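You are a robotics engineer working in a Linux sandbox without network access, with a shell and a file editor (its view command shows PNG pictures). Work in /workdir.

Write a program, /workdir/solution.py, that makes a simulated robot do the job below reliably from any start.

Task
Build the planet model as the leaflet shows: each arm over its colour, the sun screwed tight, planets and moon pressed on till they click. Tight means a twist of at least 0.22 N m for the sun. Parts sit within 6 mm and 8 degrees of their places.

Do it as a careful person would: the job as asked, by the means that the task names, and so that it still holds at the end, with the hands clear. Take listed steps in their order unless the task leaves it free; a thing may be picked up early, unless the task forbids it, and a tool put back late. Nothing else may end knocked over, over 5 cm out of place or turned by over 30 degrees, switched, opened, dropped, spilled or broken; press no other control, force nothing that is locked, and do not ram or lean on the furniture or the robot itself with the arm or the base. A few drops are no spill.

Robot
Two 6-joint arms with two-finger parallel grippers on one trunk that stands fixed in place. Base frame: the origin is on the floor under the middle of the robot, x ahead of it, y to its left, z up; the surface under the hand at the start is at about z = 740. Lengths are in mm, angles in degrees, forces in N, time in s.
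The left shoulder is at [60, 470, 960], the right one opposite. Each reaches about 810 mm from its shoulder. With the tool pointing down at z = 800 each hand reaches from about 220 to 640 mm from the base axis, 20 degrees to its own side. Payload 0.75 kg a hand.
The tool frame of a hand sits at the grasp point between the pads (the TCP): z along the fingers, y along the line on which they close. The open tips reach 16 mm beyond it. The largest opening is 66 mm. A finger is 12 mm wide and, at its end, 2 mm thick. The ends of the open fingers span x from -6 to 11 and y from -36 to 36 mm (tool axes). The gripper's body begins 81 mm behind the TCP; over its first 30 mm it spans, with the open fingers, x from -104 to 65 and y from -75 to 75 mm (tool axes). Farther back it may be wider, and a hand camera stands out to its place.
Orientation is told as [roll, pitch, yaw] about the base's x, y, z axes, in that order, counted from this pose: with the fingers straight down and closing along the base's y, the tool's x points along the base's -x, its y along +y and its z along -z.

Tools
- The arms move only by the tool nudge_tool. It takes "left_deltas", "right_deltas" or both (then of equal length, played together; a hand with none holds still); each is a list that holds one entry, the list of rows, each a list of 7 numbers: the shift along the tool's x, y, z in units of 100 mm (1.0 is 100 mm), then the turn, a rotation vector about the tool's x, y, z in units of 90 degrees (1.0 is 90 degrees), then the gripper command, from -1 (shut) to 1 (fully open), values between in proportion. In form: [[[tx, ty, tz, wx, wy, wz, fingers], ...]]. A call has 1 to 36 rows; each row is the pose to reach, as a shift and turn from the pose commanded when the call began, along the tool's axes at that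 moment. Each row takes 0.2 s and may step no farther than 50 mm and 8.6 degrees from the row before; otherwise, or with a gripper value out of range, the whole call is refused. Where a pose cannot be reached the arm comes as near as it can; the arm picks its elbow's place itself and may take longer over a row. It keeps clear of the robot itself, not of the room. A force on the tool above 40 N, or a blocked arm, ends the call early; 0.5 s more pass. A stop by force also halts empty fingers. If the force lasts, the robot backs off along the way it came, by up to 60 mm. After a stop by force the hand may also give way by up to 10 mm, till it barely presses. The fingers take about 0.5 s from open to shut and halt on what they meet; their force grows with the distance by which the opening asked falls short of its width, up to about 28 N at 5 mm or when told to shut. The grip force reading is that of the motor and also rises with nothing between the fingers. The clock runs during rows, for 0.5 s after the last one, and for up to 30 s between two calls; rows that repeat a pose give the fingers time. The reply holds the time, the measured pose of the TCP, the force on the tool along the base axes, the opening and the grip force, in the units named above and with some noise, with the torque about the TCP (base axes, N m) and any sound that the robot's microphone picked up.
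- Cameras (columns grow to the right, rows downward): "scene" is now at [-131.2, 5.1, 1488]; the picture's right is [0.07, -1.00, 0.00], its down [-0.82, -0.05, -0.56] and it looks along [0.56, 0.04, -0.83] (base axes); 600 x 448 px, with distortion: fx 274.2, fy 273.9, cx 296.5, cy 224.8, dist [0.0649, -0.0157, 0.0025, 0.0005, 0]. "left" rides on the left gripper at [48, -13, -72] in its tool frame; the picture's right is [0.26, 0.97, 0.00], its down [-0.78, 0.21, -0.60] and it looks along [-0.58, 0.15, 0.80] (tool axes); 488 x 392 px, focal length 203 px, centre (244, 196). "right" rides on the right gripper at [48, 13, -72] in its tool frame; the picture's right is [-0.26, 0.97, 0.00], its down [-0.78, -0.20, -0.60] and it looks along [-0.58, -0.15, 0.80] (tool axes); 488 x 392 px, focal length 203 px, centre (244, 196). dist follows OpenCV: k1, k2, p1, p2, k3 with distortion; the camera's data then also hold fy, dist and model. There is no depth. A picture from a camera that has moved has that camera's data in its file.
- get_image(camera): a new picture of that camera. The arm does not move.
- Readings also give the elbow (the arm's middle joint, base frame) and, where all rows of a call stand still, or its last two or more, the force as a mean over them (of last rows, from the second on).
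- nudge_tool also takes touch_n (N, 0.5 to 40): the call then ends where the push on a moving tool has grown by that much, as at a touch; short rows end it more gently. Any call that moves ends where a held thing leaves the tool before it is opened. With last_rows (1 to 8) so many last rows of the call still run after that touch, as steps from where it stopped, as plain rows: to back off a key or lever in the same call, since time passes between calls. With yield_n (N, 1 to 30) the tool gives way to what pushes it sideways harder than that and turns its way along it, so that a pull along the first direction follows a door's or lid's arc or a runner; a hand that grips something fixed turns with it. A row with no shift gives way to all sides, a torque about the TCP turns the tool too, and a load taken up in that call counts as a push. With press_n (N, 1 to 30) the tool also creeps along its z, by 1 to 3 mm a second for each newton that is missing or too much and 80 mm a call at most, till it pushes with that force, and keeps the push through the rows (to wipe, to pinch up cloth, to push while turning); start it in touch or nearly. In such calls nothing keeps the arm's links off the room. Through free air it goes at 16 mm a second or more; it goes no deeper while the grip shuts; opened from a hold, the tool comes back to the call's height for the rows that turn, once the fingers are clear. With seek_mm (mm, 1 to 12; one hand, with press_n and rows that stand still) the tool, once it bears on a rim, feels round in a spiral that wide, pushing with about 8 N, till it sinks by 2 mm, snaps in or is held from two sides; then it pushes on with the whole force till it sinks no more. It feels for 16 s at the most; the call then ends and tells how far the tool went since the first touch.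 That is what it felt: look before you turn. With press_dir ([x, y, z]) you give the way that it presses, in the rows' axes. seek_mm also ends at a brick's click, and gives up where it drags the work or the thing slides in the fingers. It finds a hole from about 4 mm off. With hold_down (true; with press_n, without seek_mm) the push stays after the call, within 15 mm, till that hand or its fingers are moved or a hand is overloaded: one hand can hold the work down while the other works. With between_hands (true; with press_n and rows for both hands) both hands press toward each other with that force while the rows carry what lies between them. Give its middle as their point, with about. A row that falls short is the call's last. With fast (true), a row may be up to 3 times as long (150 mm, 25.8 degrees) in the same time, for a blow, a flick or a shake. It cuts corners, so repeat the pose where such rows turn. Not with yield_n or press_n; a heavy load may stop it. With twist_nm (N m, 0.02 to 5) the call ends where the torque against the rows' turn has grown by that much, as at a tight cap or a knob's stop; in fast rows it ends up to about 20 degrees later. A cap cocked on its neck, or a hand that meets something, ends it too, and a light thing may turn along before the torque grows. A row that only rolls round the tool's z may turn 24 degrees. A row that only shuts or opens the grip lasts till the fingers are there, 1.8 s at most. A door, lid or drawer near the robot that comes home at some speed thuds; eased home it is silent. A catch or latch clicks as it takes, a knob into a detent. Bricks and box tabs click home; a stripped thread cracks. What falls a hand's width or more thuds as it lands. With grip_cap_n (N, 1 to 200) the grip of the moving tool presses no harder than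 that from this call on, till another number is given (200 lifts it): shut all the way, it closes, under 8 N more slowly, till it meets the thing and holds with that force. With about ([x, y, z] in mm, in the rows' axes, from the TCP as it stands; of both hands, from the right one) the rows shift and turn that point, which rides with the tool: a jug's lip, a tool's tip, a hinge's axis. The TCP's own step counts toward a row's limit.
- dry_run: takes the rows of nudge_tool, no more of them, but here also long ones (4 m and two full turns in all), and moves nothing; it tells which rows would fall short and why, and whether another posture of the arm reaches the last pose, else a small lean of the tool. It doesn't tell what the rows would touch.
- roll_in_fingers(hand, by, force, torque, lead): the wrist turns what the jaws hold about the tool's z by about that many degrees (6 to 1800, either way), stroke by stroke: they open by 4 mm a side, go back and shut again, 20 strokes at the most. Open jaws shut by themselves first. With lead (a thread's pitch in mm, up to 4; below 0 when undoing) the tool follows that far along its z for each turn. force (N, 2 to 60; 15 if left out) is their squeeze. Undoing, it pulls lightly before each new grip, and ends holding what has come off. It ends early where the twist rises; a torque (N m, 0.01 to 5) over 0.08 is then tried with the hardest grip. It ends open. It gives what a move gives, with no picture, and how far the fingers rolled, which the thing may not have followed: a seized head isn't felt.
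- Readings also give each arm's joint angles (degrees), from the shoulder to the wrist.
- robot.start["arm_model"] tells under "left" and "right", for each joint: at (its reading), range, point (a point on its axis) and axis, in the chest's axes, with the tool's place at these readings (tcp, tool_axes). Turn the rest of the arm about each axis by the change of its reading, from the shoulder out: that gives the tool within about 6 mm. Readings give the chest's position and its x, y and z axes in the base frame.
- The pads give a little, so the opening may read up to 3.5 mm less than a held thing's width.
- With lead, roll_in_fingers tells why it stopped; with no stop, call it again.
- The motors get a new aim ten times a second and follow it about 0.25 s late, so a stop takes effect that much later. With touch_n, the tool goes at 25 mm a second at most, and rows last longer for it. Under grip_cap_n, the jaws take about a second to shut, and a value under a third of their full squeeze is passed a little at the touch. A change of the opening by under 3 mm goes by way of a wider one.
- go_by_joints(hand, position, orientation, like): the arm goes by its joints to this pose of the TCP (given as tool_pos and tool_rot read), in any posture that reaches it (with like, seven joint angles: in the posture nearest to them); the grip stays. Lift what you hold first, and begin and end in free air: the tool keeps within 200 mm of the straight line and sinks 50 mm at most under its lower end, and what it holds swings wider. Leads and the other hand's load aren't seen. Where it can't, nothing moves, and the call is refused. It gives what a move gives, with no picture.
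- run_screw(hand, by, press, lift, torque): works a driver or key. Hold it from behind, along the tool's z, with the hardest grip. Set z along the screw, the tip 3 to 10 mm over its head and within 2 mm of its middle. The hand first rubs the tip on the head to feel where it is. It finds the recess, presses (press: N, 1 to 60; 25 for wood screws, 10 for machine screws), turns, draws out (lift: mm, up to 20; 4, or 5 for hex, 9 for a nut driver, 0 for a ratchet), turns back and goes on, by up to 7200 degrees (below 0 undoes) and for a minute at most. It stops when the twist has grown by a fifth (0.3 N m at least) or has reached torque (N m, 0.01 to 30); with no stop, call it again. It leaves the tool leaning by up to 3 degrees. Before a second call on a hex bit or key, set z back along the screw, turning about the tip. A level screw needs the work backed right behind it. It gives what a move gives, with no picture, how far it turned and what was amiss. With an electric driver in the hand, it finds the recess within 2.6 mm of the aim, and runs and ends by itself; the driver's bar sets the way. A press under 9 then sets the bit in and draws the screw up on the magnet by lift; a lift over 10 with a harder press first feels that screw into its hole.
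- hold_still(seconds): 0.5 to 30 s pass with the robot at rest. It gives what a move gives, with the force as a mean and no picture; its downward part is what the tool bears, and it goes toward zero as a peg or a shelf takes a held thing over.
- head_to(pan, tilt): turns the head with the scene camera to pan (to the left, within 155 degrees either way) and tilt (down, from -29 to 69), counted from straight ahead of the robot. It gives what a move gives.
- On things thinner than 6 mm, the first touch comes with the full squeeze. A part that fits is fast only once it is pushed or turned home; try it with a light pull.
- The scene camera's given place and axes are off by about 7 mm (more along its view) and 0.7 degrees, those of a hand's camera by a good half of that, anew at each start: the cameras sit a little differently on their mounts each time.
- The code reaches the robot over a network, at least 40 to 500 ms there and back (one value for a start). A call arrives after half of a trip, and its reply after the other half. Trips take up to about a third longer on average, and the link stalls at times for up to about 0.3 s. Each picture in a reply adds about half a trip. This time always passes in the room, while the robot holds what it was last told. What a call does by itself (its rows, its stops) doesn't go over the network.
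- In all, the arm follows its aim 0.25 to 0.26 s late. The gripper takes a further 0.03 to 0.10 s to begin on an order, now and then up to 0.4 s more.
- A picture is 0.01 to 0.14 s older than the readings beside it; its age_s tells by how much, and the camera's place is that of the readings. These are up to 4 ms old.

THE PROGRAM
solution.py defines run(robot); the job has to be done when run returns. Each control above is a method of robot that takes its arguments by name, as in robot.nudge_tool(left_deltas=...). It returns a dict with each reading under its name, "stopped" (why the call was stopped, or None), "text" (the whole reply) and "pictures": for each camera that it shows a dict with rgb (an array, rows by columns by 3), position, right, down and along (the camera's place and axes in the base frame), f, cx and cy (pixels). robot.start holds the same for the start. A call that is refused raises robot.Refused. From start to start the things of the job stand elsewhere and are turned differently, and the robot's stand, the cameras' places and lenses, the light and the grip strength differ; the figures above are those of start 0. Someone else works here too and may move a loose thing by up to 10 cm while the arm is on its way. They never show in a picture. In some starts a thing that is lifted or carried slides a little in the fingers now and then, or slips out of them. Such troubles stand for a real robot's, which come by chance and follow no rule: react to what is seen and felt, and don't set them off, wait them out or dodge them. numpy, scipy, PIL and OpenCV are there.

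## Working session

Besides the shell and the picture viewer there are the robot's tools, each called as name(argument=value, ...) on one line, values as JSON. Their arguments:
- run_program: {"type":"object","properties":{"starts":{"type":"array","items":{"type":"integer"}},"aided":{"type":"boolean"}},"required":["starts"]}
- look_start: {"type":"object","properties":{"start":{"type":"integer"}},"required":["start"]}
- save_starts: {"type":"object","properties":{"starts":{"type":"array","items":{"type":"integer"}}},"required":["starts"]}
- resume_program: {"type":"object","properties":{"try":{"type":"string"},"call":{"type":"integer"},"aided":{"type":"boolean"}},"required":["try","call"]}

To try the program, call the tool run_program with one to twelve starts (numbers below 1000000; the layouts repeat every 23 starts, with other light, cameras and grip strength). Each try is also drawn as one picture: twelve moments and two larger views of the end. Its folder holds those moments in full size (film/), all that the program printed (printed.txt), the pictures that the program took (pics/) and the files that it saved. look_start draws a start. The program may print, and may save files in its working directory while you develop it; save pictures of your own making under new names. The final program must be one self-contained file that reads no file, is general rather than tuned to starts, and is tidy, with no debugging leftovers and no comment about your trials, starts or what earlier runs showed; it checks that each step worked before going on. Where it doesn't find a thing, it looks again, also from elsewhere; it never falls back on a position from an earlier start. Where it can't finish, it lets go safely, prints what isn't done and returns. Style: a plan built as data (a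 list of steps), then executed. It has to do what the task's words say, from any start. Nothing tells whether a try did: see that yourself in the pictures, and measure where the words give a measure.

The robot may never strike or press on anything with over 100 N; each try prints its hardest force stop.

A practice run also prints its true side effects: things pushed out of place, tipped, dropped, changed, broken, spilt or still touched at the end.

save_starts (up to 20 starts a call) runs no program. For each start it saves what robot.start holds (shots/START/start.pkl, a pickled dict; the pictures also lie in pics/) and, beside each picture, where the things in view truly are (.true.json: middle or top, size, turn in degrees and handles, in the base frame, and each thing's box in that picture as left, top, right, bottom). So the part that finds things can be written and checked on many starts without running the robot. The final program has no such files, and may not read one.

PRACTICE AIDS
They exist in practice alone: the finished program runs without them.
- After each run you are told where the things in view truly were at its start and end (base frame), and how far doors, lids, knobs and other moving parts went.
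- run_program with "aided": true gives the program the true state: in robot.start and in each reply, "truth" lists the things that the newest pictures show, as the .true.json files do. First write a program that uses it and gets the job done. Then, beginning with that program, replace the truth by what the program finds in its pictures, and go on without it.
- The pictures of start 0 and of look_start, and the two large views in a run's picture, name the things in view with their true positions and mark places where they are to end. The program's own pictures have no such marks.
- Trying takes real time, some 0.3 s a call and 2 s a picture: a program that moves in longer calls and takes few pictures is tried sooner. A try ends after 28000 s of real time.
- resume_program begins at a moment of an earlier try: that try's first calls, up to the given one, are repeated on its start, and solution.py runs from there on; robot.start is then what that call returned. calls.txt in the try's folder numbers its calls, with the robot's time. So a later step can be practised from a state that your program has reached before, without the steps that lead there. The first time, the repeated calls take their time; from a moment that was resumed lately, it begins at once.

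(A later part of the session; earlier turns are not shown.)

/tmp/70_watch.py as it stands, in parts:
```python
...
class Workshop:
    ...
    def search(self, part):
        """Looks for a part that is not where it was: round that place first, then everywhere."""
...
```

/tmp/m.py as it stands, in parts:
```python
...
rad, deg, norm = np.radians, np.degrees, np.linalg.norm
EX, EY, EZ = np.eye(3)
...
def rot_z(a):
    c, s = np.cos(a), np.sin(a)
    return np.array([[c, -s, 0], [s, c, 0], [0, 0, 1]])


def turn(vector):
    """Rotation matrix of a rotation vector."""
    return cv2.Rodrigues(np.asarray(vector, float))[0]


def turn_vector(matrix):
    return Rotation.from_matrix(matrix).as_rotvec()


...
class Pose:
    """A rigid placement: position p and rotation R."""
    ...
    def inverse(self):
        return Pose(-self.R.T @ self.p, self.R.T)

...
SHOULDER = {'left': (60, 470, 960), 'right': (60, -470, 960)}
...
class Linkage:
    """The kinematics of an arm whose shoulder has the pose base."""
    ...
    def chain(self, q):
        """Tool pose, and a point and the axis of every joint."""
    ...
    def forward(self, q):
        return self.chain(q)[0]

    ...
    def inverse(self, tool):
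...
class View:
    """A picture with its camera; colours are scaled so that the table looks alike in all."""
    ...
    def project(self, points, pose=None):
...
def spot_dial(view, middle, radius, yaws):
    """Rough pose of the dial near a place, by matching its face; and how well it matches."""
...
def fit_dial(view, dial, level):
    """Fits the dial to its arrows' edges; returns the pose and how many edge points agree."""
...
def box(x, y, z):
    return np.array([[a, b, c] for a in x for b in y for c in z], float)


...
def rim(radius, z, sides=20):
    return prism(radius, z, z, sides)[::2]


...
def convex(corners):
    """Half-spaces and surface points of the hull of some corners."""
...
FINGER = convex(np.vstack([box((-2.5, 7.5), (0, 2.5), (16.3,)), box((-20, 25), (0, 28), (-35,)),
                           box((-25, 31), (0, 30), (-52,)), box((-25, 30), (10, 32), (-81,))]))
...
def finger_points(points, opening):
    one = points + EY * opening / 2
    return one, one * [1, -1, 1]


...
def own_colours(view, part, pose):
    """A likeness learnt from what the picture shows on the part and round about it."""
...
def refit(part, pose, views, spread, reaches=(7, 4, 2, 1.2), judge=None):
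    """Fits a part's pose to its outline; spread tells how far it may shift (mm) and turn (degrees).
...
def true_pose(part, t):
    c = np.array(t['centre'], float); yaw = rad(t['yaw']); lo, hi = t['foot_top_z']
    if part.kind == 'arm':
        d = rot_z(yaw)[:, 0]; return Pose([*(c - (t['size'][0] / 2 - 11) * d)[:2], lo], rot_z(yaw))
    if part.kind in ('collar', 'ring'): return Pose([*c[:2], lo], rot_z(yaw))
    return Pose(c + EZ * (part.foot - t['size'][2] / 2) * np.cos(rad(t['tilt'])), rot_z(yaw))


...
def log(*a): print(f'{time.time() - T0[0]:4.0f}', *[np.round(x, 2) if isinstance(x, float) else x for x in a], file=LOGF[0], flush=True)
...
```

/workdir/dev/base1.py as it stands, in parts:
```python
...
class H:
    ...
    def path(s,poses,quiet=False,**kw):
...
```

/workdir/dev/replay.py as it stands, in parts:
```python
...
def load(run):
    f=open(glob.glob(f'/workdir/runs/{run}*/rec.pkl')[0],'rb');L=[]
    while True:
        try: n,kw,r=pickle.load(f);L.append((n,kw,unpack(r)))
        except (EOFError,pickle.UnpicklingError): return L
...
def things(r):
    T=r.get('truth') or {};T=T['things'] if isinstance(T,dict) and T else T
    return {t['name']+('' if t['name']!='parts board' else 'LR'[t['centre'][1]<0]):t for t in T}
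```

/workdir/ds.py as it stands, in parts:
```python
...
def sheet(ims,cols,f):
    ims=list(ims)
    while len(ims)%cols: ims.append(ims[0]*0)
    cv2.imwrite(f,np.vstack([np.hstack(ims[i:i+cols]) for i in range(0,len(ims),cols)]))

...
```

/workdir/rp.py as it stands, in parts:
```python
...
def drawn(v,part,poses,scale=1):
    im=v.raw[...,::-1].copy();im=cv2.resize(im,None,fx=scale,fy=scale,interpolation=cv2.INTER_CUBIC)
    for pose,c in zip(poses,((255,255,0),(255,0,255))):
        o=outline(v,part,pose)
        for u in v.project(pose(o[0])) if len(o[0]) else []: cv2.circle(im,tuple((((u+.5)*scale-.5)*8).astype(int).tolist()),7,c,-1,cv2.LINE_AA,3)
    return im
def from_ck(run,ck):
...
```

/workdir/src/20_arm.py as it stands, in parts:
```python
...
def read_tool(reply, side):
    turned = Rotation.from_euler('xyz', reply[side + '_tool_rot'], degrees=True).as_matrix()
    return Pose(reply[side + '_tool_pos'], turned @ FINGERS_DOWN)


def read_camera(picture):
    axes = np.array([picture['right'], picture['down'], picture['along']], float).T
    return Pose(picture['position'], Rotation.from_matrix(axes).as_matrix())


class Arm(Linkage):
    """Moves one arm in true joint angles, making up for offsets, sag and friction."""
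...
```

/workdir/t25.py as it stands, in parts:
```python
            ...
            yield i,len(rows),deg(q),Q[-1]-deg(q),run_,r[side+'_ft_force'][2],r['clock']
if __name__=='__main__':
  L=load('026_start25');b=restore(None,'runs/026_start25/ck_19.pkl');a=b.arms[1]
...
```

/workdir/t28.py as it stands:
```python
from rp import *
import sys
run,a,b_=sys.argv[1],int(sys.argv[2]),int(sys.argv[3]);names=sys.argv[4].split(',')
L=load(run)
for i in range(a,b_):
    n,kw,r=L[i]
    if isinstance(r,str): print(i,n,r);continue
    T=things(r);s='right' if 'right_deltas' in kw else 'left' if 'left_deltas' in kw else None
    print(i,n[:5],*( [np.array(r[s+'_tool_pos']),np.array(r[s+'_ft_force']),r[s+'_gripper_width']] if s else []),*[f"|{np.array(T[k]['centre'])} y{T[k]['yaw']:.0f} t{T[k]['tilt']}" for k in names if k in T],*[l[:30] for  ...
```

View /workdir/v/a.png

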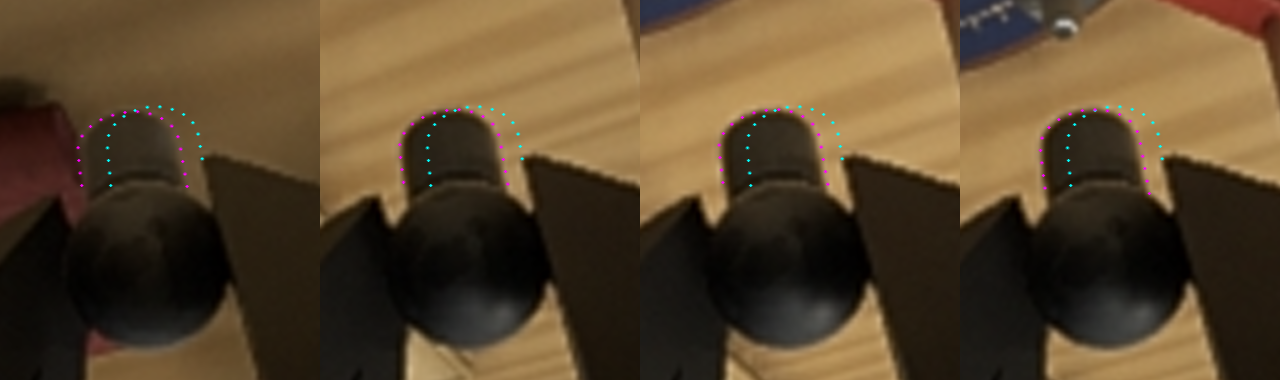

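```bash
cd /workdir && cat > t30.py <<'E'
# collects sightings of the dial (6-DOF) from the survey of some runs, with the direction of the last motion
from rp import *
import re
out={}
for run in ['029_start49','029_start51','029_start56','029_start64','018_start0','018_start25']:
    L=load(run);txt=open(f'runs/{run}/log.txt').read();end=int(re.search(r'step 3 call (\d+)',txt)[1]) if 'step 3 call' in txt else 130
    class Rb: start=L[0][2]
    arms={s:Arm(Rb,s) for s in('left','right')};T={};S=[];hist={s:[a.command] for s,a in arms.items()}
    for i,(n,kw,r) in enumerate(L[1:end],1):
        if isinstance(r,str): continue
        T.update(things(r))
        if n=='nudge_tool':
            s='left' if 'left_deltas' in kw else 'right';a=arms[s];o=a.nominal.forward(hist[s][-1])
            for row in kw[s+'_deltas'][0]: hist[s].append(a.nominal.inverse(o@Pose(np.array(row[:3])*100,turn(rad(np.array(row[3:6])*90)))))
            for a in arms.values(): a.reply=r
        for c,pic in r['pictures'].items():
            if c=='scene': continue
            a=arms[c];v=View(pic,a,a.nominal.inverse(read_camera(pic)@a.given_mount.inverse()))
            t=things(r).get('star dial')
            if not t or v.width<30: continue
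            dial=Pose([*t['centre'][:2],760.5],rot_z(rad(t['yaw'])))
            if norm(v.pose.p-dial.p)>420: continue
            d,sc=spot_dial(v,dial.p,50,dial.yaw+rad([-12,-8,-4,0,4,8,12]));d,k=fit_dial(v,d,False)
            if k>100:
                sn=v.pose.inverse()@d;S.append(dict(side=c,read=v.read,p=sn.p,R=sn.R,dial=(*t['centre'][:2],t['yaw']),lead=hist[c][-1]-v.read,k=k,i=i))
    out[run]=(S,{s:(a.given_mount.p,a.given_mount.R) for s,a in arms.items()});print(run,len(S),{x['dial'] for x in S},flush=True)
pickle.dump(out,open('v/sight.pkl','wb'))
E
python3 t30.py
```

```text
029_start49 36 {(450.0, 23.0, 69.0), (330.0, -5.0, 68.0)}
029_start51 33 {(342.0, -14.0, -86.0), (526.0, 17.0, -87.0)}
029_start56 31 {(322.0, -21.0, -82.0), (536.0, -50.0, -83.0)}
029_start64 37 {(628.0, 72.0, -83.0), (332.0, -7.0, -83.0)}
018_start0 25 {(326.0, 8.0, -85.0), (527.0, 41.0, -85.0)}
018_start25 20 {(567.0, 46.0, -88.0)}
```

```bash
cd /workdir && cat > t31.py <<'E'
import sys;sys.path[:0]=['/tmp','dev'];from m import *;import pickle
np.set_printoptions(precision=2,suppress=True,linewidth=200)
D=pickle.load(open('v/sight.pkl','rb'))
def feats(side,q,lead):
    tool,pts,ax=Linkage(Pose(SHOULDER[side])).chain(q);g=-EZ
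    def tq(j,c): return ax[j]@np.cross(c-pts[j],g)/100
    c=tool([-15,0,-110]);fore=(pts[2]+pts[3])/2
    tau=np.array([0,tq(1,c)*.8+tq(1,fore)*.7+tq(1,pts[2])*.8,tq(2,c)*.8+tq(2,fore)*.7,tq(3,c),tq(4,c),tq(5,c)])
    return tau
def fit(run,use,verbose=False):
    S,M=D[run];places=sorted({s['dial'] for s in S});sides=('left','right')
    for s in S: s['tau']=feats(s['side'],s['read'],s['lead'])
    mid=rad([0,-.4,.08,.1,-.12,0])
    def misfit(x):
        E=x[34+4*len(places):];gaps=[]
        for s in S:
            k=sides.index(s['side']);y=x[17*k:17*k+17];e=E.reshape(2,-1,6)[k] if len(E) else None
            q=s['read']+rad(y[:6]);lk=Linkage(Pose(np.array(SHOULDER[s['side']])+y[12:15],turn(rad([*y[15:],0]))))
            tilt=None
            for j,u in enumerate(use):
                if u=='sag': q=q+rad(e[j])*s['tau']
                if u=='play': q=q+rad(e[j])*np.tanh(s['tau']/.02)
                if u=='dir': q=q+rad(e[j])*np.tanh((s['lead']-mid)/rad(.1))
                if u=='gain': q=q+rad(e[j])*(s['read']-rad([0,30,80,0,60,0]))
                if u=='sin': q=q+rad(e[j])*np.sin(s['read']-rad([0,30,80,0,60,0]))
                if u=='cos': q=q+rad(e[j])*(np.cos(s['read']-rad([0,30,80,0,60,0]))-1)
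            mp,mR=M[s['side']];cam=lk.forward(q)@Pose(mp+y[6:9],mR@turn(rad(y[9:12])))
            d=cam@Pose(s['p'],s['R']);i=places.index(s['dial']);z=x[34+4*i:38+4*i]
            tw=d.R@rot_z(rad(s['dial'][2]+z[3])).T
            gaps+=[(d.p-[s['dial'][0],s['dial'][1],760.5]-z[:3])/.3,deg((tw-tw.T)[[2,0,1],[1,2,0]]/2)/[.15,.15,.08]]
        spread=[3,2,2,4,2,3,8,8,8,.6,.6,.6,2,2,2,1,1]*2+[50,50,.2,20]*len(places)+[1]*len(E)
        return np.concatenate(gaps+[x/spread])
    f=least_squares(misfit,np.zeros(34+4*len(places)+12*len(use)),loss='soft_l1',f_scale=2)
    g=f.fun[:6*len(S)].reshape(-1,6)*[.3,.3,.3,.15,.15,.08]
    print(run,use,round(2*f.cost),g.std(0),'dial',f.x[34:36],'mount',f.x[6:12],f.x[23:29],'base',f.x[12:17])
    if len(use): print('      ',f.x[34+4*len(places):].reshape(2,-1,6).transpose(1,0,2).reshape(-1,12))
if __name__=='__main__':
  for run in list(D)[:4]:
    for use in ((),('sag',),('play',),('dir',),('gain',)): fit(run,use)
E
time python3 t31.py
```

```text
029_start49 () 145 [0.25 0.2  0.18 0.18 0.16 0.04] dial [-0.49  1.95] mount [-0.36 -2.72 -6.18 -0.24  0.39  0.44] [ 0.11  1.62 -1.66 -0.18  0.17  0.04] base [-0.01  3.26  0.61 -0.31  0.02]
029_start49 ('sag',) 143 [0.25 0.2  0.17 0.18 0.16 0.04] dial [-0.44  1.84] mount [-0.37 -2.72 -5.98 -0.24  0.4   0.44] [ 0.09  1.62 -1.75 -0.17  0.17  0.04] base [-0.01  3.37  0.89 -0.36 -0.03]
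       [[ 0.   -0.    0.01  0.06 -0.01  0.04 -0.   -0.   -0.01 -0.06 -0.02  0.24]]
029_start49 ('play',) 143 [0.25 0.2  0.18 0.18 0.16 0.04] dial [-0.45  1.95] mount [-0.36 -2.74 -6.05 -0.24  0.39  0.44] [ 0.05  1.64 -1.59 -0.18  0.17  0.04] base [-0.01  3.32  0.76 -0.33 -0.01]
       [[ 0.    0.03 -0.02  0.02 -0.    0.    0.    0.11  0.07  0.    0.01  0.03]]
029_start49 ('dir',) 138 [0.22 0.19 0.17 0.18 0.16 0.04] dial [-0.52  2.  ] mount [-0.37 -2.73 -6.26 -0.24  0.39  0.44] [ 0.12  1.67 -1.65 -0.18  0.17  0.04] base [-0.01  3.27  0.54 -0.3   0.03]
       [[-0.01 -0.   -0.   -0.02  0.    0.   -0.02 -0.02 -0.01  0.02  0.   -0.03]]
029_start49 ('gain',) 138 [0.23 0.19 0.17 0.17 0.17 0.03] dial [-0.57  1.23] mount [-0.39 -2.7  -6.12 -0.24  0.39  0.44] [ 0.15  1.65 -1.49 -0.19  0.17  0.04] base [-0.02  3.27  1.14 -0.34 -0.  ]
       [[-0.08 -0.08 -0.02 -0.01 -0.    0.    0.14  0.14  0.08 -0.01  0.05 -0.  ]]
029_start51 () 144 [0.28 0.26 0.28 0.14 0.16 0.05] dial [-1.1   1.66] mount [ 0.23 -3.51 -3.94  0.1  -0.08  0.07] [ 2.51  3.16 -4.15  0.05  0.17  0.13] base [ 0.01  1.74  0.98 -0.34 -0.09]
029_start51 ('sag',) 128 [0.23 0.2  0.29 0.15 0.16 0.04] dial [-1.26  1.8 ] mount [ 0.2  -3.54 -4.61  0.15 -0.07  0.08] [ 2.59  3.18 -4.32  0.06  0.17  0.13] base [ 0.01  1.63  0.52 -0.13  0.1 ]
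       [[ 0.    0.   -0.03 -0.23 -0.21  0.57 -0.   -0.    0.   -0.05 -0.14  0.17]]
029_start51 ('play',) 134 [0.25 0.22 0.3  0.14 0.16 0.04] dial [-0.98  1.73] mount [ 0.23 -3.53 -4.08  0.12 -0.07  0.08] [ 2.54  3.15 -4.05  0.05  0.17  0.13] base [ 0.01  1.69  1.01 -0.32 -0.06]
       [[ 0.    0.02  0.04 -0.01 -0.03  0.03  0.    0.1   0.04  0.03 -0.01  0.01]]
029_start51 ('dir',) 139 [0.25 0.25 0.29 0.14 0.16 0.04] dial [-1.14  1.58] mount [ 0.22 -3.57 -3.91  0.09 -0.07  0.08] [ 2.5   3.19 -4.15  0.04  0.17  0.13] base [ 0.01  1.79  1.1  -0.36 -0.09]
       [[ 0.01 -0.    0.01  0.01 -0.01 -0.02  0.    0.01  0.01  0.03  0.01  0.01]]
029_start51 ('gain',) 133 [0.24 0.22 0.3  0.15 0.16 0.04] dial [-0.94  1.61] mount [ 0.22 -3.5  -3.55  0.1  -0.08  0.07] [ 2.57  3.14 -3.74  0.04  0.17  0.13] base [ 0.01  2.01  1.47 -0.38 -0.12]
       [[ 0.02  0.03  0.02 -0.03 -0.02  0.    0.03 -0.03 -0.02 -0.06 -0.02  0.  ]]
029_start56 () 129 [0.25 0.2  0.21 0.14 0.15 0.07] dial [-0.55  0.55] mount [ 0.94 -0.17  1.58 -0.22  0.3   0.25] [-1.52 -0.86 -3.35 -0.01  0.02 -0.02] base [-0.04  3.14  1.43 -0.2  -0.12]
029_start56 ('sag',) 118 [0.24 0.19 0.2  0.14 0.15 0.07] dial [-0.83  0.21] mount [ 0.93 -0.2   1.23 -0.2   0.3   0.25] [-1.59 -0.94 -3.73  0.02  0.02 -0.02] base [-0.04  2.75  1.23 -0.08 -0.02]
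       [[ 0.   -0.   -0.   -0.11 -0.1   0.21 -0.    0.02 -0.07 -0.09 -0.04  0.22]]
029_start56 ('play',) 122 [0.26 0.19 0.22 0.13 0.15 0.06] dial [-0.51  0.7 ] mount [ 0.91 -0.19  1.45 -0.2   0.3   0.25] [-1.59 -0.85 -3.1  -0.    0.02 -0.02] base [-0.04  3.18  1.41 -0.19 -0.11]
       [[ 0.    0.05 -0.02 -0.01 -0.02  0.02  0.    0.06 -0.07  0.05  0.01  0.03]]
029_start56 ('dir',) 120 [0.23 0.16 0.2  0.13 0.16 0.07] dial [-0.57  0.55] mount [ 1.   -0.2   1.67 -0.23  0.3   0.25] [-1.53 -0.82 -3.36 -0.    0.02 -0.03] base [-0.04  3.19  1.45 -0.19 -0.13]
       [[ 0.02 -0.    0.    0.01  0.01 -0.01 -0.02  0.02  0.04 -0.    0.03  0.  ]]
029_start56 ('gain',) 113 [0.23 0.2  0.22 0.13 0.15 0.06] dial [-0.66  1.58] mount [ 0.93 -0.17  1.37 -0.2   0.3   0.25] [-1.64 -0.94 -3.36  0.    0.03 -0.02] base [-0.03  2.77  0.38 -0.26 -0.15]
       [[ 0.13  0.07 -0.01 -0.03  0.08  0.01 -0.15  0.06  0.04  0.    0.02 -0.  ]]
029_start64 () 102 [0.21 0.22 0.25 0.09 0.12 0.04] dial [-0.35 -3.92] mount [-5.43 -3.29  6.83 -0.19 -0.03  0.01] [-3.67  2.41  5.17 -0.53 -0.15 -0.14] base [ 0.02 -1.02  1.1  -0.19 -0.05]
029_start64 ('sag',) 99 [0.2  0.22 0.25 0.08 0.12 0.04] dial [-0.25 -3.82] mount [-5.42 -3.27  6.98 -0.2  -0.03  0.01] [-3.66  2.44  5.25 -0.53 -0.16 -0.14] base [ 0.02 -0.93  1.26 -0.24 -0.1 ]
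       [[-0.   -0.    0.    0.07  0.02 -0.15  0.   -0.01  0.04  0.03 -0.   -0.05]]
029_start64 ('play',) 100 [0.2  0.22 0.25 0.09 0.11 0.04] dial [-0.38 -3.94] mount [-5.38 -3.28  6.78 -0.19 -0.03  0.01] [-3.66  2.41  5.2  -0.53 -0.15 -0.14] base [ 0.02 -1.03  1.08 -0.17 -0.03]
       [[ 0.    0.01  0.   -0.01 -0.01 -0.01  0.   -0.01 -0.04 -0.    0.01 -0.01]]
029_start64 ('dir',) 99 [0.2  0.23 0.24 0.09 0.12 0.04] dial [-0.29 -3.79] mount [-5.42 -3.3   6.85 -0.19 -0.03  0.01] [-3.66  2.39  5.28 -0.53 -0.16 -0.14] base [ 0.02 -0.89  1.15 -0.21 -0.06]
       [[-0.   -0.   -0.    0.01  0.    0.01 -0.02 -0.01  0.   -0.01  0.    0.01]]
029_start64 ('gain',) 95 [0.21 0.19 0.25 0.08 0.12 0.04] dial [-0.26 -3.69] mount [-5.43 -3.27  6.55 -0.19 -0.03  0.01] [-3.67  2.44  4.99 -0.53 -0.16 -0.14] base [ 0.02 -1.15  0.77 -0.21 -0.08]
       [[-0.02 -0.04 -0.06 -0.01 -0.02 -0.   -0.06 -0.18 -0.13 -0.03 -0.05 -0.  ]]
real	0m42.260s
user	1m17.162s
sys	0m0.056s
```

```bash
cd /workdir && cat > t27.py <<'E'
from rp import *
import re
ims=[]
for run in ('029_start49','029_start51','029_start64'):
    txt=open(f'runs/{run}/log.txt').read();ck=int(re.search(r'step 9 call (\d+)',txt)[1])
    b,V,L=from_ck(run,ck)
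    ks=sorted(V)[:6]
    k=[k for k in ks if norm((V[k].tool.p-b.dial.p)[:2])<20][0];v=V[k]
    d,c=fit_dial(v,b.dial,True);sun=b.parts['sun'];col=b.parts['brass collar']
    td=v.T['star dial'];ts=true_pose(sun,v.T['sun']);shift=d.p-[*td['centre'][:2],760.5];ts=ts+shift
    pose=Pose(v.tool([0,0,7]))
    for _ in range(3): pose,mer=refit(sun,pose,[v],[3,3,3,0,0,0],(5,3,2,1.2),own_colours(v,sun,pose))
    print(run,'shift',shift,'fit-true',pose.p-ts.p,mer,'in tool',v.tool.inverse()(pose.p),v.tool.inverse()(ts.p),v.T['sun'],td['centre'],v.T['brass collar']['centre'], 'tool',v.tool.p)
    im=drawn(v,sun,[pose,ts],3)
    for u in v.project(np.vstack([d(rim(11,94,40)),d(rim(4,103.5))])): cv2.circle(im,tuple((((u+.5)*3-.5)*8).astype(int).tolist()),6,(0,0,255),-1,cv2.LINE_AA,3)
    u,w=(v.project(pose.p)*3).astype(int);ims.append(im[w-300:w+200,u-220:u+220])
sheet(ims,3,'v/a.png')
E
python3 t27.py
```

```text
029_start49 shift [-0.09  2.41  0.06] fit-true [ 0.47 -0.44  0.41] 0.7540983606557377 in tool [-0.13  1.74  6.15] [-0.6   1.29  6.54] {'name': 'sun', 'centre': [331.0, -3.0, 935.0], 'size': [52.0, 52.0, 66.0], 'yaw': 0.0, 'tilt': 0, 'foot_top_z': [902.0, 968.0]} [330.0, -5.0, 802.0] [330.0, -4.0, 847.0] tool [331.39   0.76 949.91]
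029_start51 shift [-0.86  1.55  0.06] fit-true [1.35 0.27 0.46] 0.6875 in tool [ 1.69 -0.2   6.25] [0.34 0.09 6.7 ] {'name': 'sun', 'centre': [338.0, -15.0, 931.0], 'size': [52.0, 52.0, 66.0], 'yaw': 120.0, 'tilt': 0, 'foot_top_z': [898.0, 964.0]} [342.0, -14.0, 802.0] [341.0, -15.0, 847.0] tool [336.75 -13.29 946.06]
029_start64 shift [-0.09 -3.8   0.08] fit-true [ 1.22 -0.13  0.66] 0.7424242424242424 in tool [ 0.23 -1.29  6.39] [-1.   -1.42  7.04] {'name': 'sun', 'centre': [331.0, -9.0, 931.0], 'size': [52.0, 52.0, 66.0], 'yaw': -166.0, 'tilt': 0, 'foot_top_z': [898.0, 964.0]} [332.0, -7.0, 802.0] [331.0, -7.0, 847.0] tool [331.85 -14.08 946.45]
```

View /workdir/v/a.png

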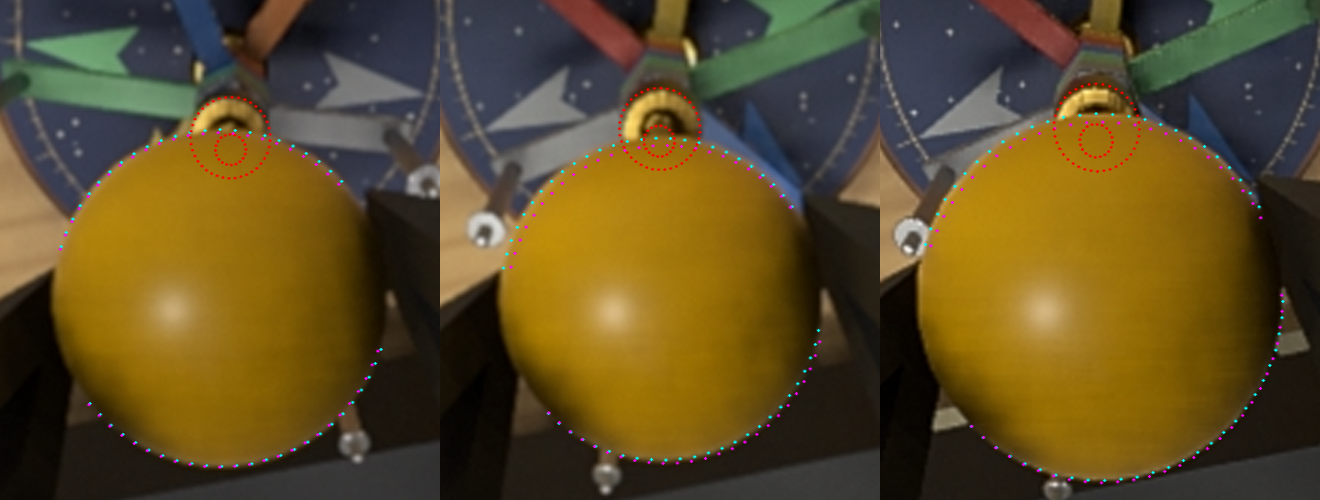

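```bash
cd /workdir && cat > t32.py <<'E'
from rp import *
for run in ('029_start49','029_start51','029_start56','029_start64','018_start25'):
    L=load(run);st=L[0][2];last=st
    G={s:read_tool(st,s).inverse()@read_camera(st['pictures'][s]) for s in('left','right')};E={s:[] for s in G}
    for n,kw,r in L[1:]:
        if isinstance(r,str): continue
        if n!='get_image': last=r;continue
        s=kw['camera']
        if s=='scene': continue
        e=read_tool(last,s).inverse()@read_camera(r['pictures'][s])@G[s].inverse();E[s].append([*e.p,*deg(turn_vector(e.R))])
    for s in G: print(run,s,'given',G[s].p,len(E[s]),np.median(E[s],0),np.std(E[s],0))
E
python3 t32.py
```

```text
029_start49 left given [ 48.52 -11.88 -71.29] 61 [ 0.33 -0.57 -0.09 -0.03  0.07 -0.03] [0.51 0.54 0.3  0.04 0.04 0.03]
029_start49 right given [ 48.26  14.17 -73.35] 104 [ 0.25 -2.65 -0.2   0.05  0.02 -0.02] [0.55 1.21 0.44 0.04 0.05 0.03]
029_start51 left given [ 48.9  -13.16 -71.19] 99 [-0.21 -0.1  -0.1   0.    0.01  0.01] [0.52 0.52 0.23 0.08 0.06 0.03]
029_start51 right given [ 49.99  12.34 -73.66] 142 [-1.78  0.81 -0.22  0.06 -0.14  0.  ] [1.34 0.62 0.32 0.08 0.09 0.03]
029_start56 left given [ 48.07 -12.74 -71.3 ] 66 [ 0.    0.22 -0.15 -0.   -0.06 -0.01] [0.41 0.31 0.27 0.05 0.05 0.03]
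029_start56 right given [ 47.18  13.36 -73.47] 117 [ 0.19 -1.26  0.33 -0.08  0.03  0.01] [0.89 0.84 0.36 0.05 0.05 0.03]
029_start64 left given [ 48.2  -13.5  -71.26] 87 [-0.14  0.28  0.13  0.02 -0.04 -0.03] [0.54 0.47 0.2  0.04 0.04 0.03]
029_start64 right given [ 48.92  11.2  -73.44] 115 [-0.81  3.18 -0.36 -0.07  0.03 -0.04] [0.65 1.42 0.25 0.04 0.04 0.04]
018_start25 left given [ 49.4  -12.69 -70.96] 62 [-0.51 -0.1  -0.22  0.    0.07  0.03] [0.56 0.57 0.35 0.06 0.06 0.03]
018_start25 right given [ 49.85  13.16 -73.89] 36 [-1.05  0.31  0.18  0.07  0.04  0.02] [1.03 1.13 0.48 0.07 0.07 0.05]
```

```bash
cd /workdir && cat > t32.py <<'E'
from rp import *
for run in ('029_start49','029_start51','029_start56','029_start64','018_start25','018_start0'):
    L=load(run);st=L[0][2];last=st;E={s:[] for s in ('left','right')}
    for n,kw,r in L[1:]:
        if isinstance(r,str): continue
        if n!='get_image': last=r;continue
        s=kw['camera']
        if s=='scene': continue
        t=read_tool(last,s);c=read_camera(r['pictures'][s]);E[s].append((t.R,c.p-t.p,t.p,last[s+'_joint angles'] if s+'_joint angles' in last else None,c))
    for s in E:
        A=np.vstack([np.c_[e[0],np.eye(3)] for e in E[s]]);y=np.concatenate([e[1] for e in E[s]]);x=np.linalg.lstsq(A,y,rcond=None)[0]
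        print(run,s,x,(A@x-y).reshape(-1,3).std(0))
print({k:v for k,v in L[5][2].items() if k not in('pictures','text','truth')})
print(L[0][2]['arm_model']['right'])
E
python3 t32.py
```

```text
029_start49 left [ 48.29 -12.81 -72.53  -0.06   0.53  -1.21] [0.18 0.17 0.17]
029_start49 right [ 48.33  12.78 -72.48   0.14   1.37   1.04] [0.16 0.15 0.17]
029_start51 left [ 48.3  -12.81 -72.45  -0.5   -0.38  -1.24] [0.12 0.16 0.17]
029_start51 right [ 48.31  12.78 -72.45  -1.4   -0.61   1.21] [0.15 0.15 0.24]
029_start56 left [ 48.32 -12.8  -72.47   0.49   0.15  -1.04] [0.16 0.17 0.19]
029_start56 right [ 48.28  12.78 -72.43   1.27   0.15   1.04] [0.15 0.17 0.17]
029_start64 left [ 48.3  -12.78 -72.4    0.04  -0.71  -1.33] [0.15 0.16 0.16]
029_start64 right [ 48.31  12.79 -72.48  -0.3   -1.67   1.3 ] [0.15 0.16 0.16]
018_start25 left [ 48.31 -12.84 -72.49  -0.67   0.11  -1.38] [0.13 0.15 0.21]
018_start25 right [ 48.32  12.79 -72.44  -1.52   0.71   1.27] [0.16 0.16 0.15]
018_start0 left [ 48.34 -12.77 -72.42   0.47   0.05  -0.93] [0.16 0.16 0.18]
018_start0 right [ 48.32  12.77 -72.58   1.24  -0.09   0.8 ] [0.14 0.18 0.18]
{'stopped': None, 'clock': 11.7, 'left_tool_pos': [327.4, 111.8, 929.1], 'left_tool_rot': [-47.9, -31.6, 46.5], 'left_ft_force': [0.7, -1.2, 2.3], 'left_mean force': [0.36, -1.34, 1.83], 'left_torque': [0.06, -0.03, 0.14], 'left_gripper_width': 66.1, 'left_grasp_force': 0.1, 'left_joint angles': [70.0, 9.1, 0.0, 123.6, -83.3, 40.5, 167.5], 'left_elbow': [96.5, 371.7, 1246.0], 'right_tool_pos': [297.0, -512.2, 1061.6], 'right_tool_rot': [0.7, -5.4, -9.9], 'right_ft_force': [2.6, -0.1, 0.9], 'right_mean force': [2.8, -0.04, 0.48], 'right_torque': [-0.02, -0.1, -0.02], 'right_gripper_width': 66.0, 'right_grasp_force': 0.1, 'right_joint angles': [-10.8, -26.0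, 0.0, 115.1, 0.8, 85.6, -1.0], 'right_elbow': [-16.4, -454.4, 1257.3], "left joints allow a turn about the tool's z of": [340.0, 0.0], 'chest position': [0.0, -0.0, 960.1], 'chest axes': [[1.0, 0.0, 0.0], [0.0, 1.0, 0.0], [0.0, 0.0, 1.0]], 'head pan, tilt': [0.0, 48.1]}
{'at': [42.11, 14.05, 0.0, 85.52, -0.01, 81.06, 42.04], 'range': [[-175.0, 175.0], [-104.0, 70.0], [0.0, 0.0], [2.0, 178.0], [-175.0, 175.0], [-105.0, 126.0], [-175.0, 175.0]], 'point': [[60.0, -470.0, -48.1], [60.0, -470.0, 0.0], [60.0, -470.0, 0.0], [156.9, -382.4, 276.6], [303.2, -250.2, 243.3], [376.3, -184.0, 226.7], [375.5, -184.8, 122.0]], 'axis': [[0.0, 0.0, 1.0], [-0.6706, 0.7418, 0.0], [0.0, 0.0, 0.0], [-0.6706, 0.7418, 0.0], [0.7315, 0.6613, -0.1662], [-0.6706, 0.7418, -0.0001], [-0.0081, -0.0074, -0.9999]], 'slides': [False, False, False, False, False, False, False], 'tcp': [374.8, -185.5, 27.0], 'tool_axes': [[-1.0, -0.0005, 0.0073], [-0.0006, 1.0, -0.0074], [-0.0073, -0.0074, -0.9999]]}
```

```bash
cd /workdir && cat > t33.py <<'E'
from rp import *
ims=[]
CORN=np.vstack([box((-2.5,7.5),(0,2.5),(16.3,)),box((-6,11),(0,),(-14,)),box((-20,25),(16,28),(-35,)),box((-25,31),(16,30),(-52,)),box((-25,30),(16,32),(-81,))])
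if len(sys.argv)>1: CORN=eval(sys.argv[1])
for run,ck,ks in(('029_start64',813,(856,842,845)),('029_start56',479,None)):
    b,V,L=from_ck(run,ck)
    if ks is None: ks=[[k for k in V if lo<V[k].width<hi][3] for lo,hi in((17,19),(37,40),(10,12))]
    for k in ks:
        v=V[k];a=v.arm;pic=L[k][2]['pictures']['right'];t=read_tool([r for n,_,r in L[:k] if n!='get_image'][-1],'right')
        mount=a.forward(a.nominal.inverse(t)+a.offset).inverse()@v.pose
        g=Pose([48.31,12.8,-72.47],a.given_mount.R);mount=Pose(a.mount.p-(a.given_mount.p-g.p),a.mount.R)
        im=cv2.resize((255*(v.raw[...,::-1]/255.)**.6).astype('u1'),None,fx=1,fy=1)
        for P,c in((FINGER[1],(255,255,0)),(convex(CORN)[1],(255,0,255))):
            for pts in finger_points(P,v.width):
                loc=mount.inverse()(pts);loc=loc[loc[:,2]>6]
                cv2.polylines(im,[cv2.convexHull((loc[:,:2]/loc[:,2:]*v.focal+v.centre).astype('i4'))],True,c,1)
        ims.append(im[120:])
sheet(ims,3,'v/a.png')
E
python3 t33.py
```

```text
Traceback (most recent call last):
  File "/workdir/t33.py", line 7, in <module>
    if ks is None: ks=[[k for k in V if lo<V[k].width<hi][3] for lo,hi in((17,19),(37,40),(10,12))]
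                       ~~~~~~~~~~~~~~~~~~~~~~~~~~~~~~~~~~^^^
IndexError: list index out of range
```

View /workdir/v/a.png

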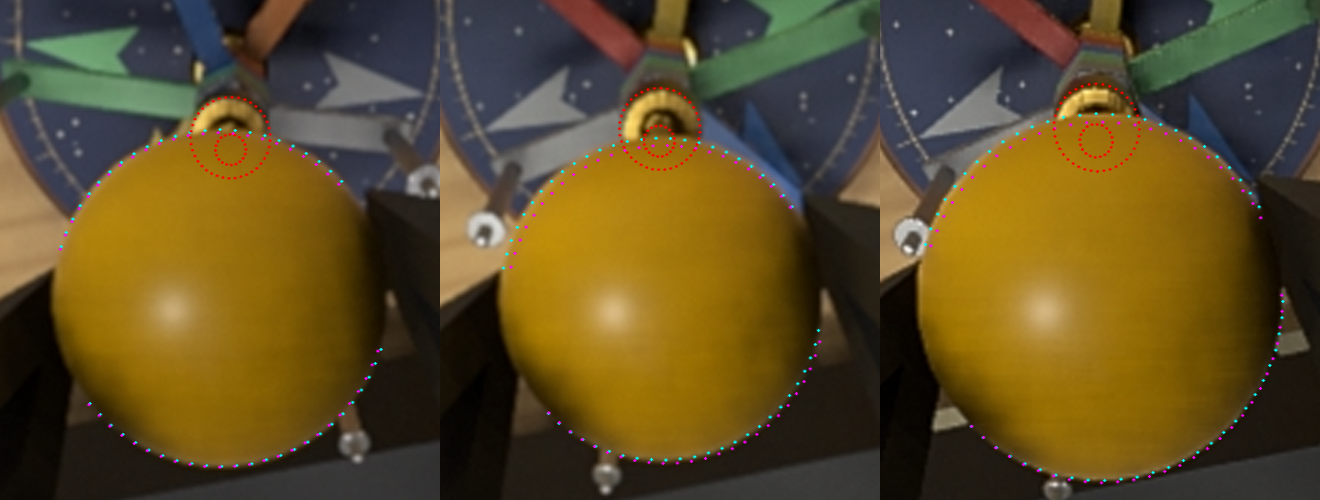

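```bash
cd /workdir && sed -i 's/<hi\]\[3\]/<hi][1]/' t33.py && python3 t33.py
```

```text
(no output)
```

View /workdir/v/a.png

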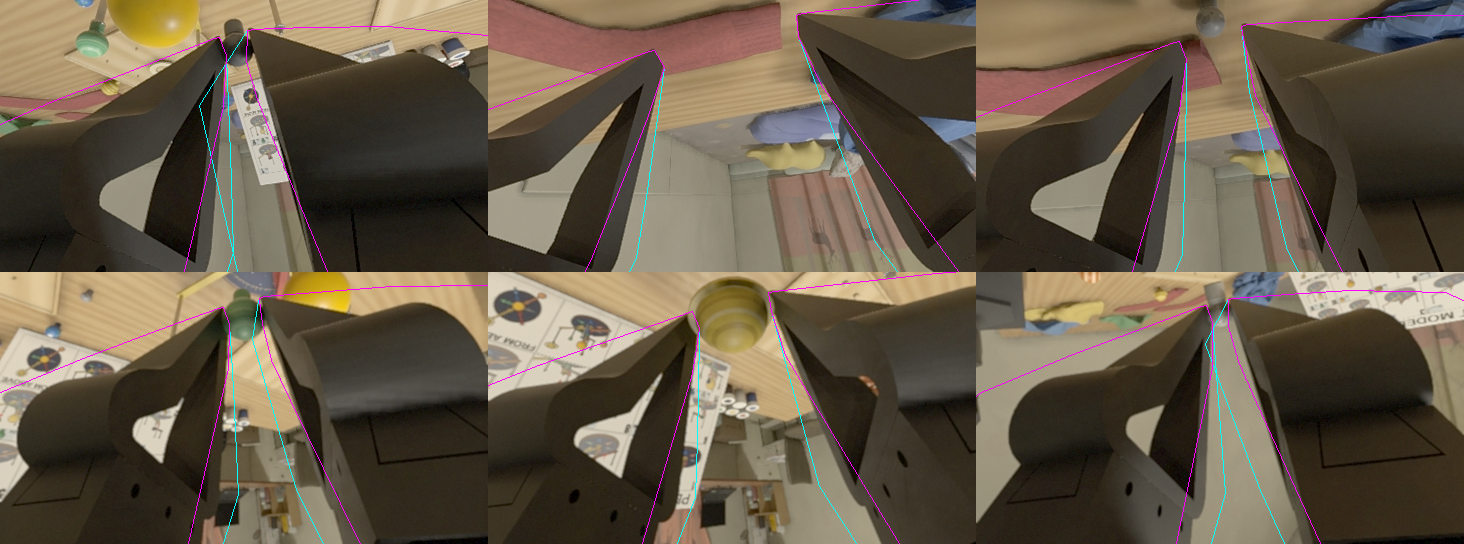

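```bash
cd /workdir && python3 t28.py 029_start56 582 600 "blue planet" | cut -c1-140; python3 t28.py 029_start51 833 842 "grey planet" | cut -c1-140; tail -n +71 runs/030_start25/log.txt | grep -v "  dip" | tail -8 | cut -c1-150; grep -h "twist" runs/029_start51/log.txt | tail -12 | tr '\n' ' '
```

```text
582 get_i |[257. -77. 918.] y-105 t1
583 nudge [251.2 -64.3 917.8] [ 0.3 -1.5  2.1] 19.1 |[255. -78. 902.] y-106 t0
584 nudge [249.3 -61.9 914.7] [-0.3  1.6  1.7] 19.1 |[254. -76. 899.] y-106 t0
585 nudge [249.5 -59.9 908.5] [1.  3.3 3.8] 19.1 |[254. -74. 893.] y-106 t0
586 nudge [249.4 -63.1 925.2] [-0.3 -1.  -3.1] 19.1 |[254. -77. 910.] y-105 t0
587 get_i |[254. -77. 910.] y-105 t0
588 nudge [249.4 -60.7 916.1] [0.8 0.7 1.6] 19.1 |[254. -75. 901.] y-105 t0
589 nudge [249.2 -60.  907.9] [2.6 6.6 3.3] 19.1 |[254. -74. 893.] y-106 t1
590 nudge [249.  -59.9 907.3] [2.  4.1 2.8] 19.1 |[254. -74. 892.] y-106 t1
591 nudge [248.9 -60.5 904.6] [2.2 6.7 3.2] 19.1 |[254. -74. 889.] y-106 t3
592 nudge [248.8 -60.5 904.2] [ 1.5  5.4 -0.9] 19.1 |[254. -74. 889.] y-106 t3
593 nudge [249.2 -61.3 904.2] [ 0.3  1.7 -0.7] 27.5 |[255. -73. 889.] y-100 t0
594 nudge [249.2 -61.6 904. ] [0.8 4.2 1.3] 19.1 |[255. -74. 888.] y-101 t7
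595 nudge [249.1 -62.3 903.2] [ 2.5  7.5 11.9] 19.1 |[255. -75. 887.] y-101 t7
596 nudge [249.  -62.4 903.2] [ 1.7  9.1 14.5] 19.1 |[255. -75. 887.] y-101 t7
597 nudge [249.  -62.3 903.4] [1.3 3.4 2.1] 19.1 |[255. -75. 888.] y-101 t6
598 nudge [249.2 -62.5 903.4] [ 0.7  1.3 -0.5] 27.4 |[254. -73. 888.] y-101 t0
599 nudge [249.2 -62.7 903.4] [ 0.8  0.9 -0.6] 19.1 |[256. -75. 889.] y-101 t9
833 nudge [334.1  41.7 925.1] [-0.4  1.3  1.8] 13.2 |[339.  37. 900.] y-156 t9
834 nudge [332.9  41.3 914.2] [-0.7 -0.1  1.8] 13.2 |[338.  36. 889.] y-157 t9
835 nudge [332.9  41.6 912.5] [-1.4 -7.9  4.6] 13.2 |[338.  36. 887.] y-156 t9
836 nudge [332.9  41.8 912.3] [-2.2 -6.4  9.9] 13.2 |[338.  37. 887.] y-156 t9
837 nudge [333.2  42.2 914.8] [-1.8 -6.5 -0.5] 13.2 |[338.  37. 890.] y-156 t9
838 nudge [333.6  42.4 915.5] [-1.4 -5.2  0.1] 21.4 |[339.  37. 889.] y-168 t0
839 nudge [333.8  43.4 916.8] [-1.2 -6.2 -0.7] 12.9 |[340.  38. 889.] y-167 t9
840 nudge [333.4  43.1 914.7] [0.9 1.1 6.3] 12.9 |[339.  38. 887.] y-167 t9
841 nudge [333.4  43.2 914.6] [-0.7 -6.4 10.2] 12.9 |[339.  38. 887.] y-167 t9
 358   watch 1.42 16 [-19.  32.  92. -70.  76. 121.] [-126.  121.   76.]
 370   watch 1.7 16 [ -81.    5.  130.   91.   55. -128.] [-126.  121.   77.  165.]
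 371 CHECKPOINT watch call 147
 377    peck 151 [0. 0.] [0.6 0.1 3.8] [ 0.6 -0.8 -3.2] [1.2 2.1 2.2] [err [ 1.  -0.6 -1.8] tilt 0] mine 1
 382    sink 154 [ 1.4 -0.4 -4.7] [-0.6 -0.8  2.8] False [err [ 1.7 -0.2 -2.4] tilt 1] mine 1
 385    sink 155 [ 1.  -1.3 -8.6] [-0.7 -1.2  5.3] True [err [ 1.3 -1.1 -2.3] tilt 1] mine 1
 395   after [ 0.1 -0.  -0. ] [-0. -0. -0.] 0.73 [err [ 0.6  0.2 -0.6] tilt 0]
 395 real 395 {'head_to': 3, 'nudge_tool': 338, 'get_image': 47} calls 162
2442      twist 24 -0.02 2448      twist 42 0.0 2453      twist 60 0.01 2458      twist 78 0.04 2462      twist 96 -0.01 2468      twist 114 0.0 2472      twist 120 0.02 2499      twist -103 0.16 2502      twist -98 0.17 2505      twist -93 0.24 2509      twist -88 0.3 2511      twist -83 0.38 
```

```bash
cd /workdir && for s in 49 51 56 64; do grep "  seat\|  after" runs/029_start$s/log.txt | head -14 | awk '{$1="";printf "%s%s",$0,(NR%2?" |":"\n")}' | sed 's/\[err.*//' | cut -c1-130; done; python3 - <<'E'
import os;os.chdir('/workdir')
from rp import *
L=load('030_start25');r=L[155][2];print({k:v for k,v in r.items() if k not in('pictures','truth') and not k.startswith(('left','chest','right'))})
E
```

```text
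 seat [ 0.1 -0.2 3. ] [ 0.6 -2.1 14.7] 20.8 | after [0.2 0.2 2.9] [-0. -0. 0.1] 0.64 
 seat [ 0.2 -0.3 0.6] [-2.3 2.9 12.6] 20.9 | after [ 0.1 -0.1 1.7] [-0. -0. 0.2] 0.55 
 seat [ 0.3 -0.2 0.2] [-0.4 -2. 10. ] 20.9 | after [ 0. -0. 0.9] [0. 0. 0.2] 0.63 
 seat [ 0.5 -0.4 0.6] [-0.1 -1. 8.9] 20.9 | after [ 0. -0.1 1.5] [-0. 0. 0.4] 0.6 
 seat [-0. -0.3 0.2] [-1.3 3. 8. ] 20.8 | after [ 0.1 -0.1 -0.9] [-0. 0. 0.1] 0.66 
 seat [ 0.1 -0.3 -0.5] [ 2.2 -1.2 12.2] 21.3 | after [ 0.1 -0.1 0.8] [0. 0. 0.2] 0.64 
 seat [ 0.2 -0. -0.5] [ 2.2 -3.5 5.4] 20.7 | after [ 0.3 0. -0.9] [-0. 0. 0.] 0.67 
 seat [ 0.7 -0.6 1.5] [-2.1 -1. 16.1] 21.0 | after [0. 0.1 1.4] [-0. -0. -0.3] 0.65 
 seat [ 0.1 -0.2 -1.4] [-1. 1.1 6.6] 21.1 | after [-0.1 0. 1.1] [-0. -0. 0.1] 0.57 
 seat [ 0. -0.2 -0.8] [-0.5 -1.6 9.5] 21.1 | after [0. 0.2 1.7] [-0. 0. -0.] 0.64 
 seat [0.1 0. 1.8] [ 0.1 -0.2 6.6] 21.5 | after [ 0.1 -0. 1.1] [0. 0. 0.2] 0.61 
 seat [ 0.2 0.2 -1.4] [-0.7 -0.5 3.3] 20.9 | after [0.1 0. 0.4] [0. 0. 0.1] 0.66 
 seat [ 0.3 0.2 -1.1] [ 1.2 -2.6 10.8] 21.3 | after [ 0.1 -0. 0.6] [-0. 0. -0.] 0.62 
 seat [-0. -0. -1.1] [ 0.7 -1.4 -1.1] 19.4 | after [-0.1 -0.1 -0.5] [ 0. -0. -0.] 0.48 
 seat [ 0.2 -0.2 1.9] [-1.6 1.4 11.9] 21.3 | after [0. 0. 1.5] [-0. 0. 0.2] 0.53 
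 seat [-0.2 0.4 -0.6] [ 0. 3. 15.8] 20.9 | after [ 0. -0.1 1.5] [-0. -0. -0.4] 0.7 
 seat [ 0.4 -0.1 -0.6] [ 0.2 -0.4 12. ] 20.8 | after [0. 0. 1.4] [-0. 0. -0.1] 0.67 
 seat [ 0.4 -0.4 -1. ] [0.1 0.2 9.9] 20.8 | after [0.1 0. 2.2] [-0. 0. -0.2] 0.69 
 seat [ 0.7 -0.3 -1.6] [ 1.6 -2.4 13.5] 21.0 | after [0.1 0. 1.2] [-0. -0. 0.3] 0.57 
 seat [ 0.3 0.1 -1.2] [-1.5 2.6 7.8] 20.9 | after [0.2 0. 0.5] [-0. 0. -0.5] 0.61 
 seat [ 0.2 0.2 -2.3] [-3.2 2.9 5.1] 20.2 | after [-0.4 -0.3 -1.4] [ 0. -0. 0.] 0.48 
 seat [ 0.3 -0.2 1.9] [-2.1 2.4 15.7] 20.9 | after [-0. -0. 0.5] [0. 0. 0.2] 0.55 
 seat [-0.2 -0.1 -1.1] [ 0.1 -1.3 12.1] 21.2 | after [-0.1 0.2 1. ] [-0. -0. 0.1] 0.62 
 seat [-0.1 0.2 -1.1] [ 1.5 -4.6 14.3] 20.9 | after [0.1 0. 1.2] [-0. 0. -0.2] 0.64 
 seat [ 0.3 -0.2 -1.3] [ 0.8 -2.5 12. ] 21.1 | after [-0.1 0.1 -0.4] [ 0. -0. -0.3] 0.58 
 seat [ 0.3 0.1 -0.9] [ 2.2 -5.7 4.9] 20.8 | after [0.1 0.1 0.8] [ 0. -0. 0.3] 0.6 
 seat [-0.1 0.4 -1.1] [ 0.7 -3.7 6.4] 20.7 | after [-0.1 0.1 1.1] [-0. -0. -0.1] 0.56 
 seat [ 0.1 0.2 -2.1] [ 2.1 -4.5 8. ] 19.4 | after [-0.3 -0. -2.1] [-0. -0. -0.1] 0.58 
{'stopped': None, 'text': "clock: 1385.2\nleft_tool_pos: [286.1, 124.4, 956.7]\nleft_tool_rot: [-1.5, -64.8, -14.0]\nleft_ft_force: [-0.8, 1.9, 1.2]\nleft_torque: [0.05, -0.06, 0.05]\nleft_gripper_width: 65.3\nleft_grasp_force: 0.2\nleft_joint angles: [80.0, 5.5, 0.0, 129.2, -88.1, 54.7, 129.0]\nleft_elbow: [75.0, 384.6, 1251.0]\nright_tool_pos: [410.2, 72.2, 901.5]\nright_tool_rot: [-1.0, -30.2, 63.1]\nright_ft_force: [-0.7, -1.2, 5.3]\nright_torque: [0.03, -0.07, -0.03]\nright_gripper_width: 15.4\nright_grasp_force: 30.8\nright_joint angles: [56.4, 44.1, 0.0, 57.4, 3.1, 48.5, -7.9]\nright_elbow: [199.6, -257.7, 1134.2]\nright joints allow a turn about the tool's z of: [180.0, -160.0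]\nchest position: [0.2, -0.1, 960.1]\nchest axes: [[1.0, 0.0, 0.0], [0.0, 1.0, 0.0], [0.0, 0.0, 1.0]]\nhead pan, tilt: [0.0, 55.1]\nheard: snap", 'clock': 1385.2, 'head pan, tilt': [0.0, 55.1], 'heard': 'snap'}
```

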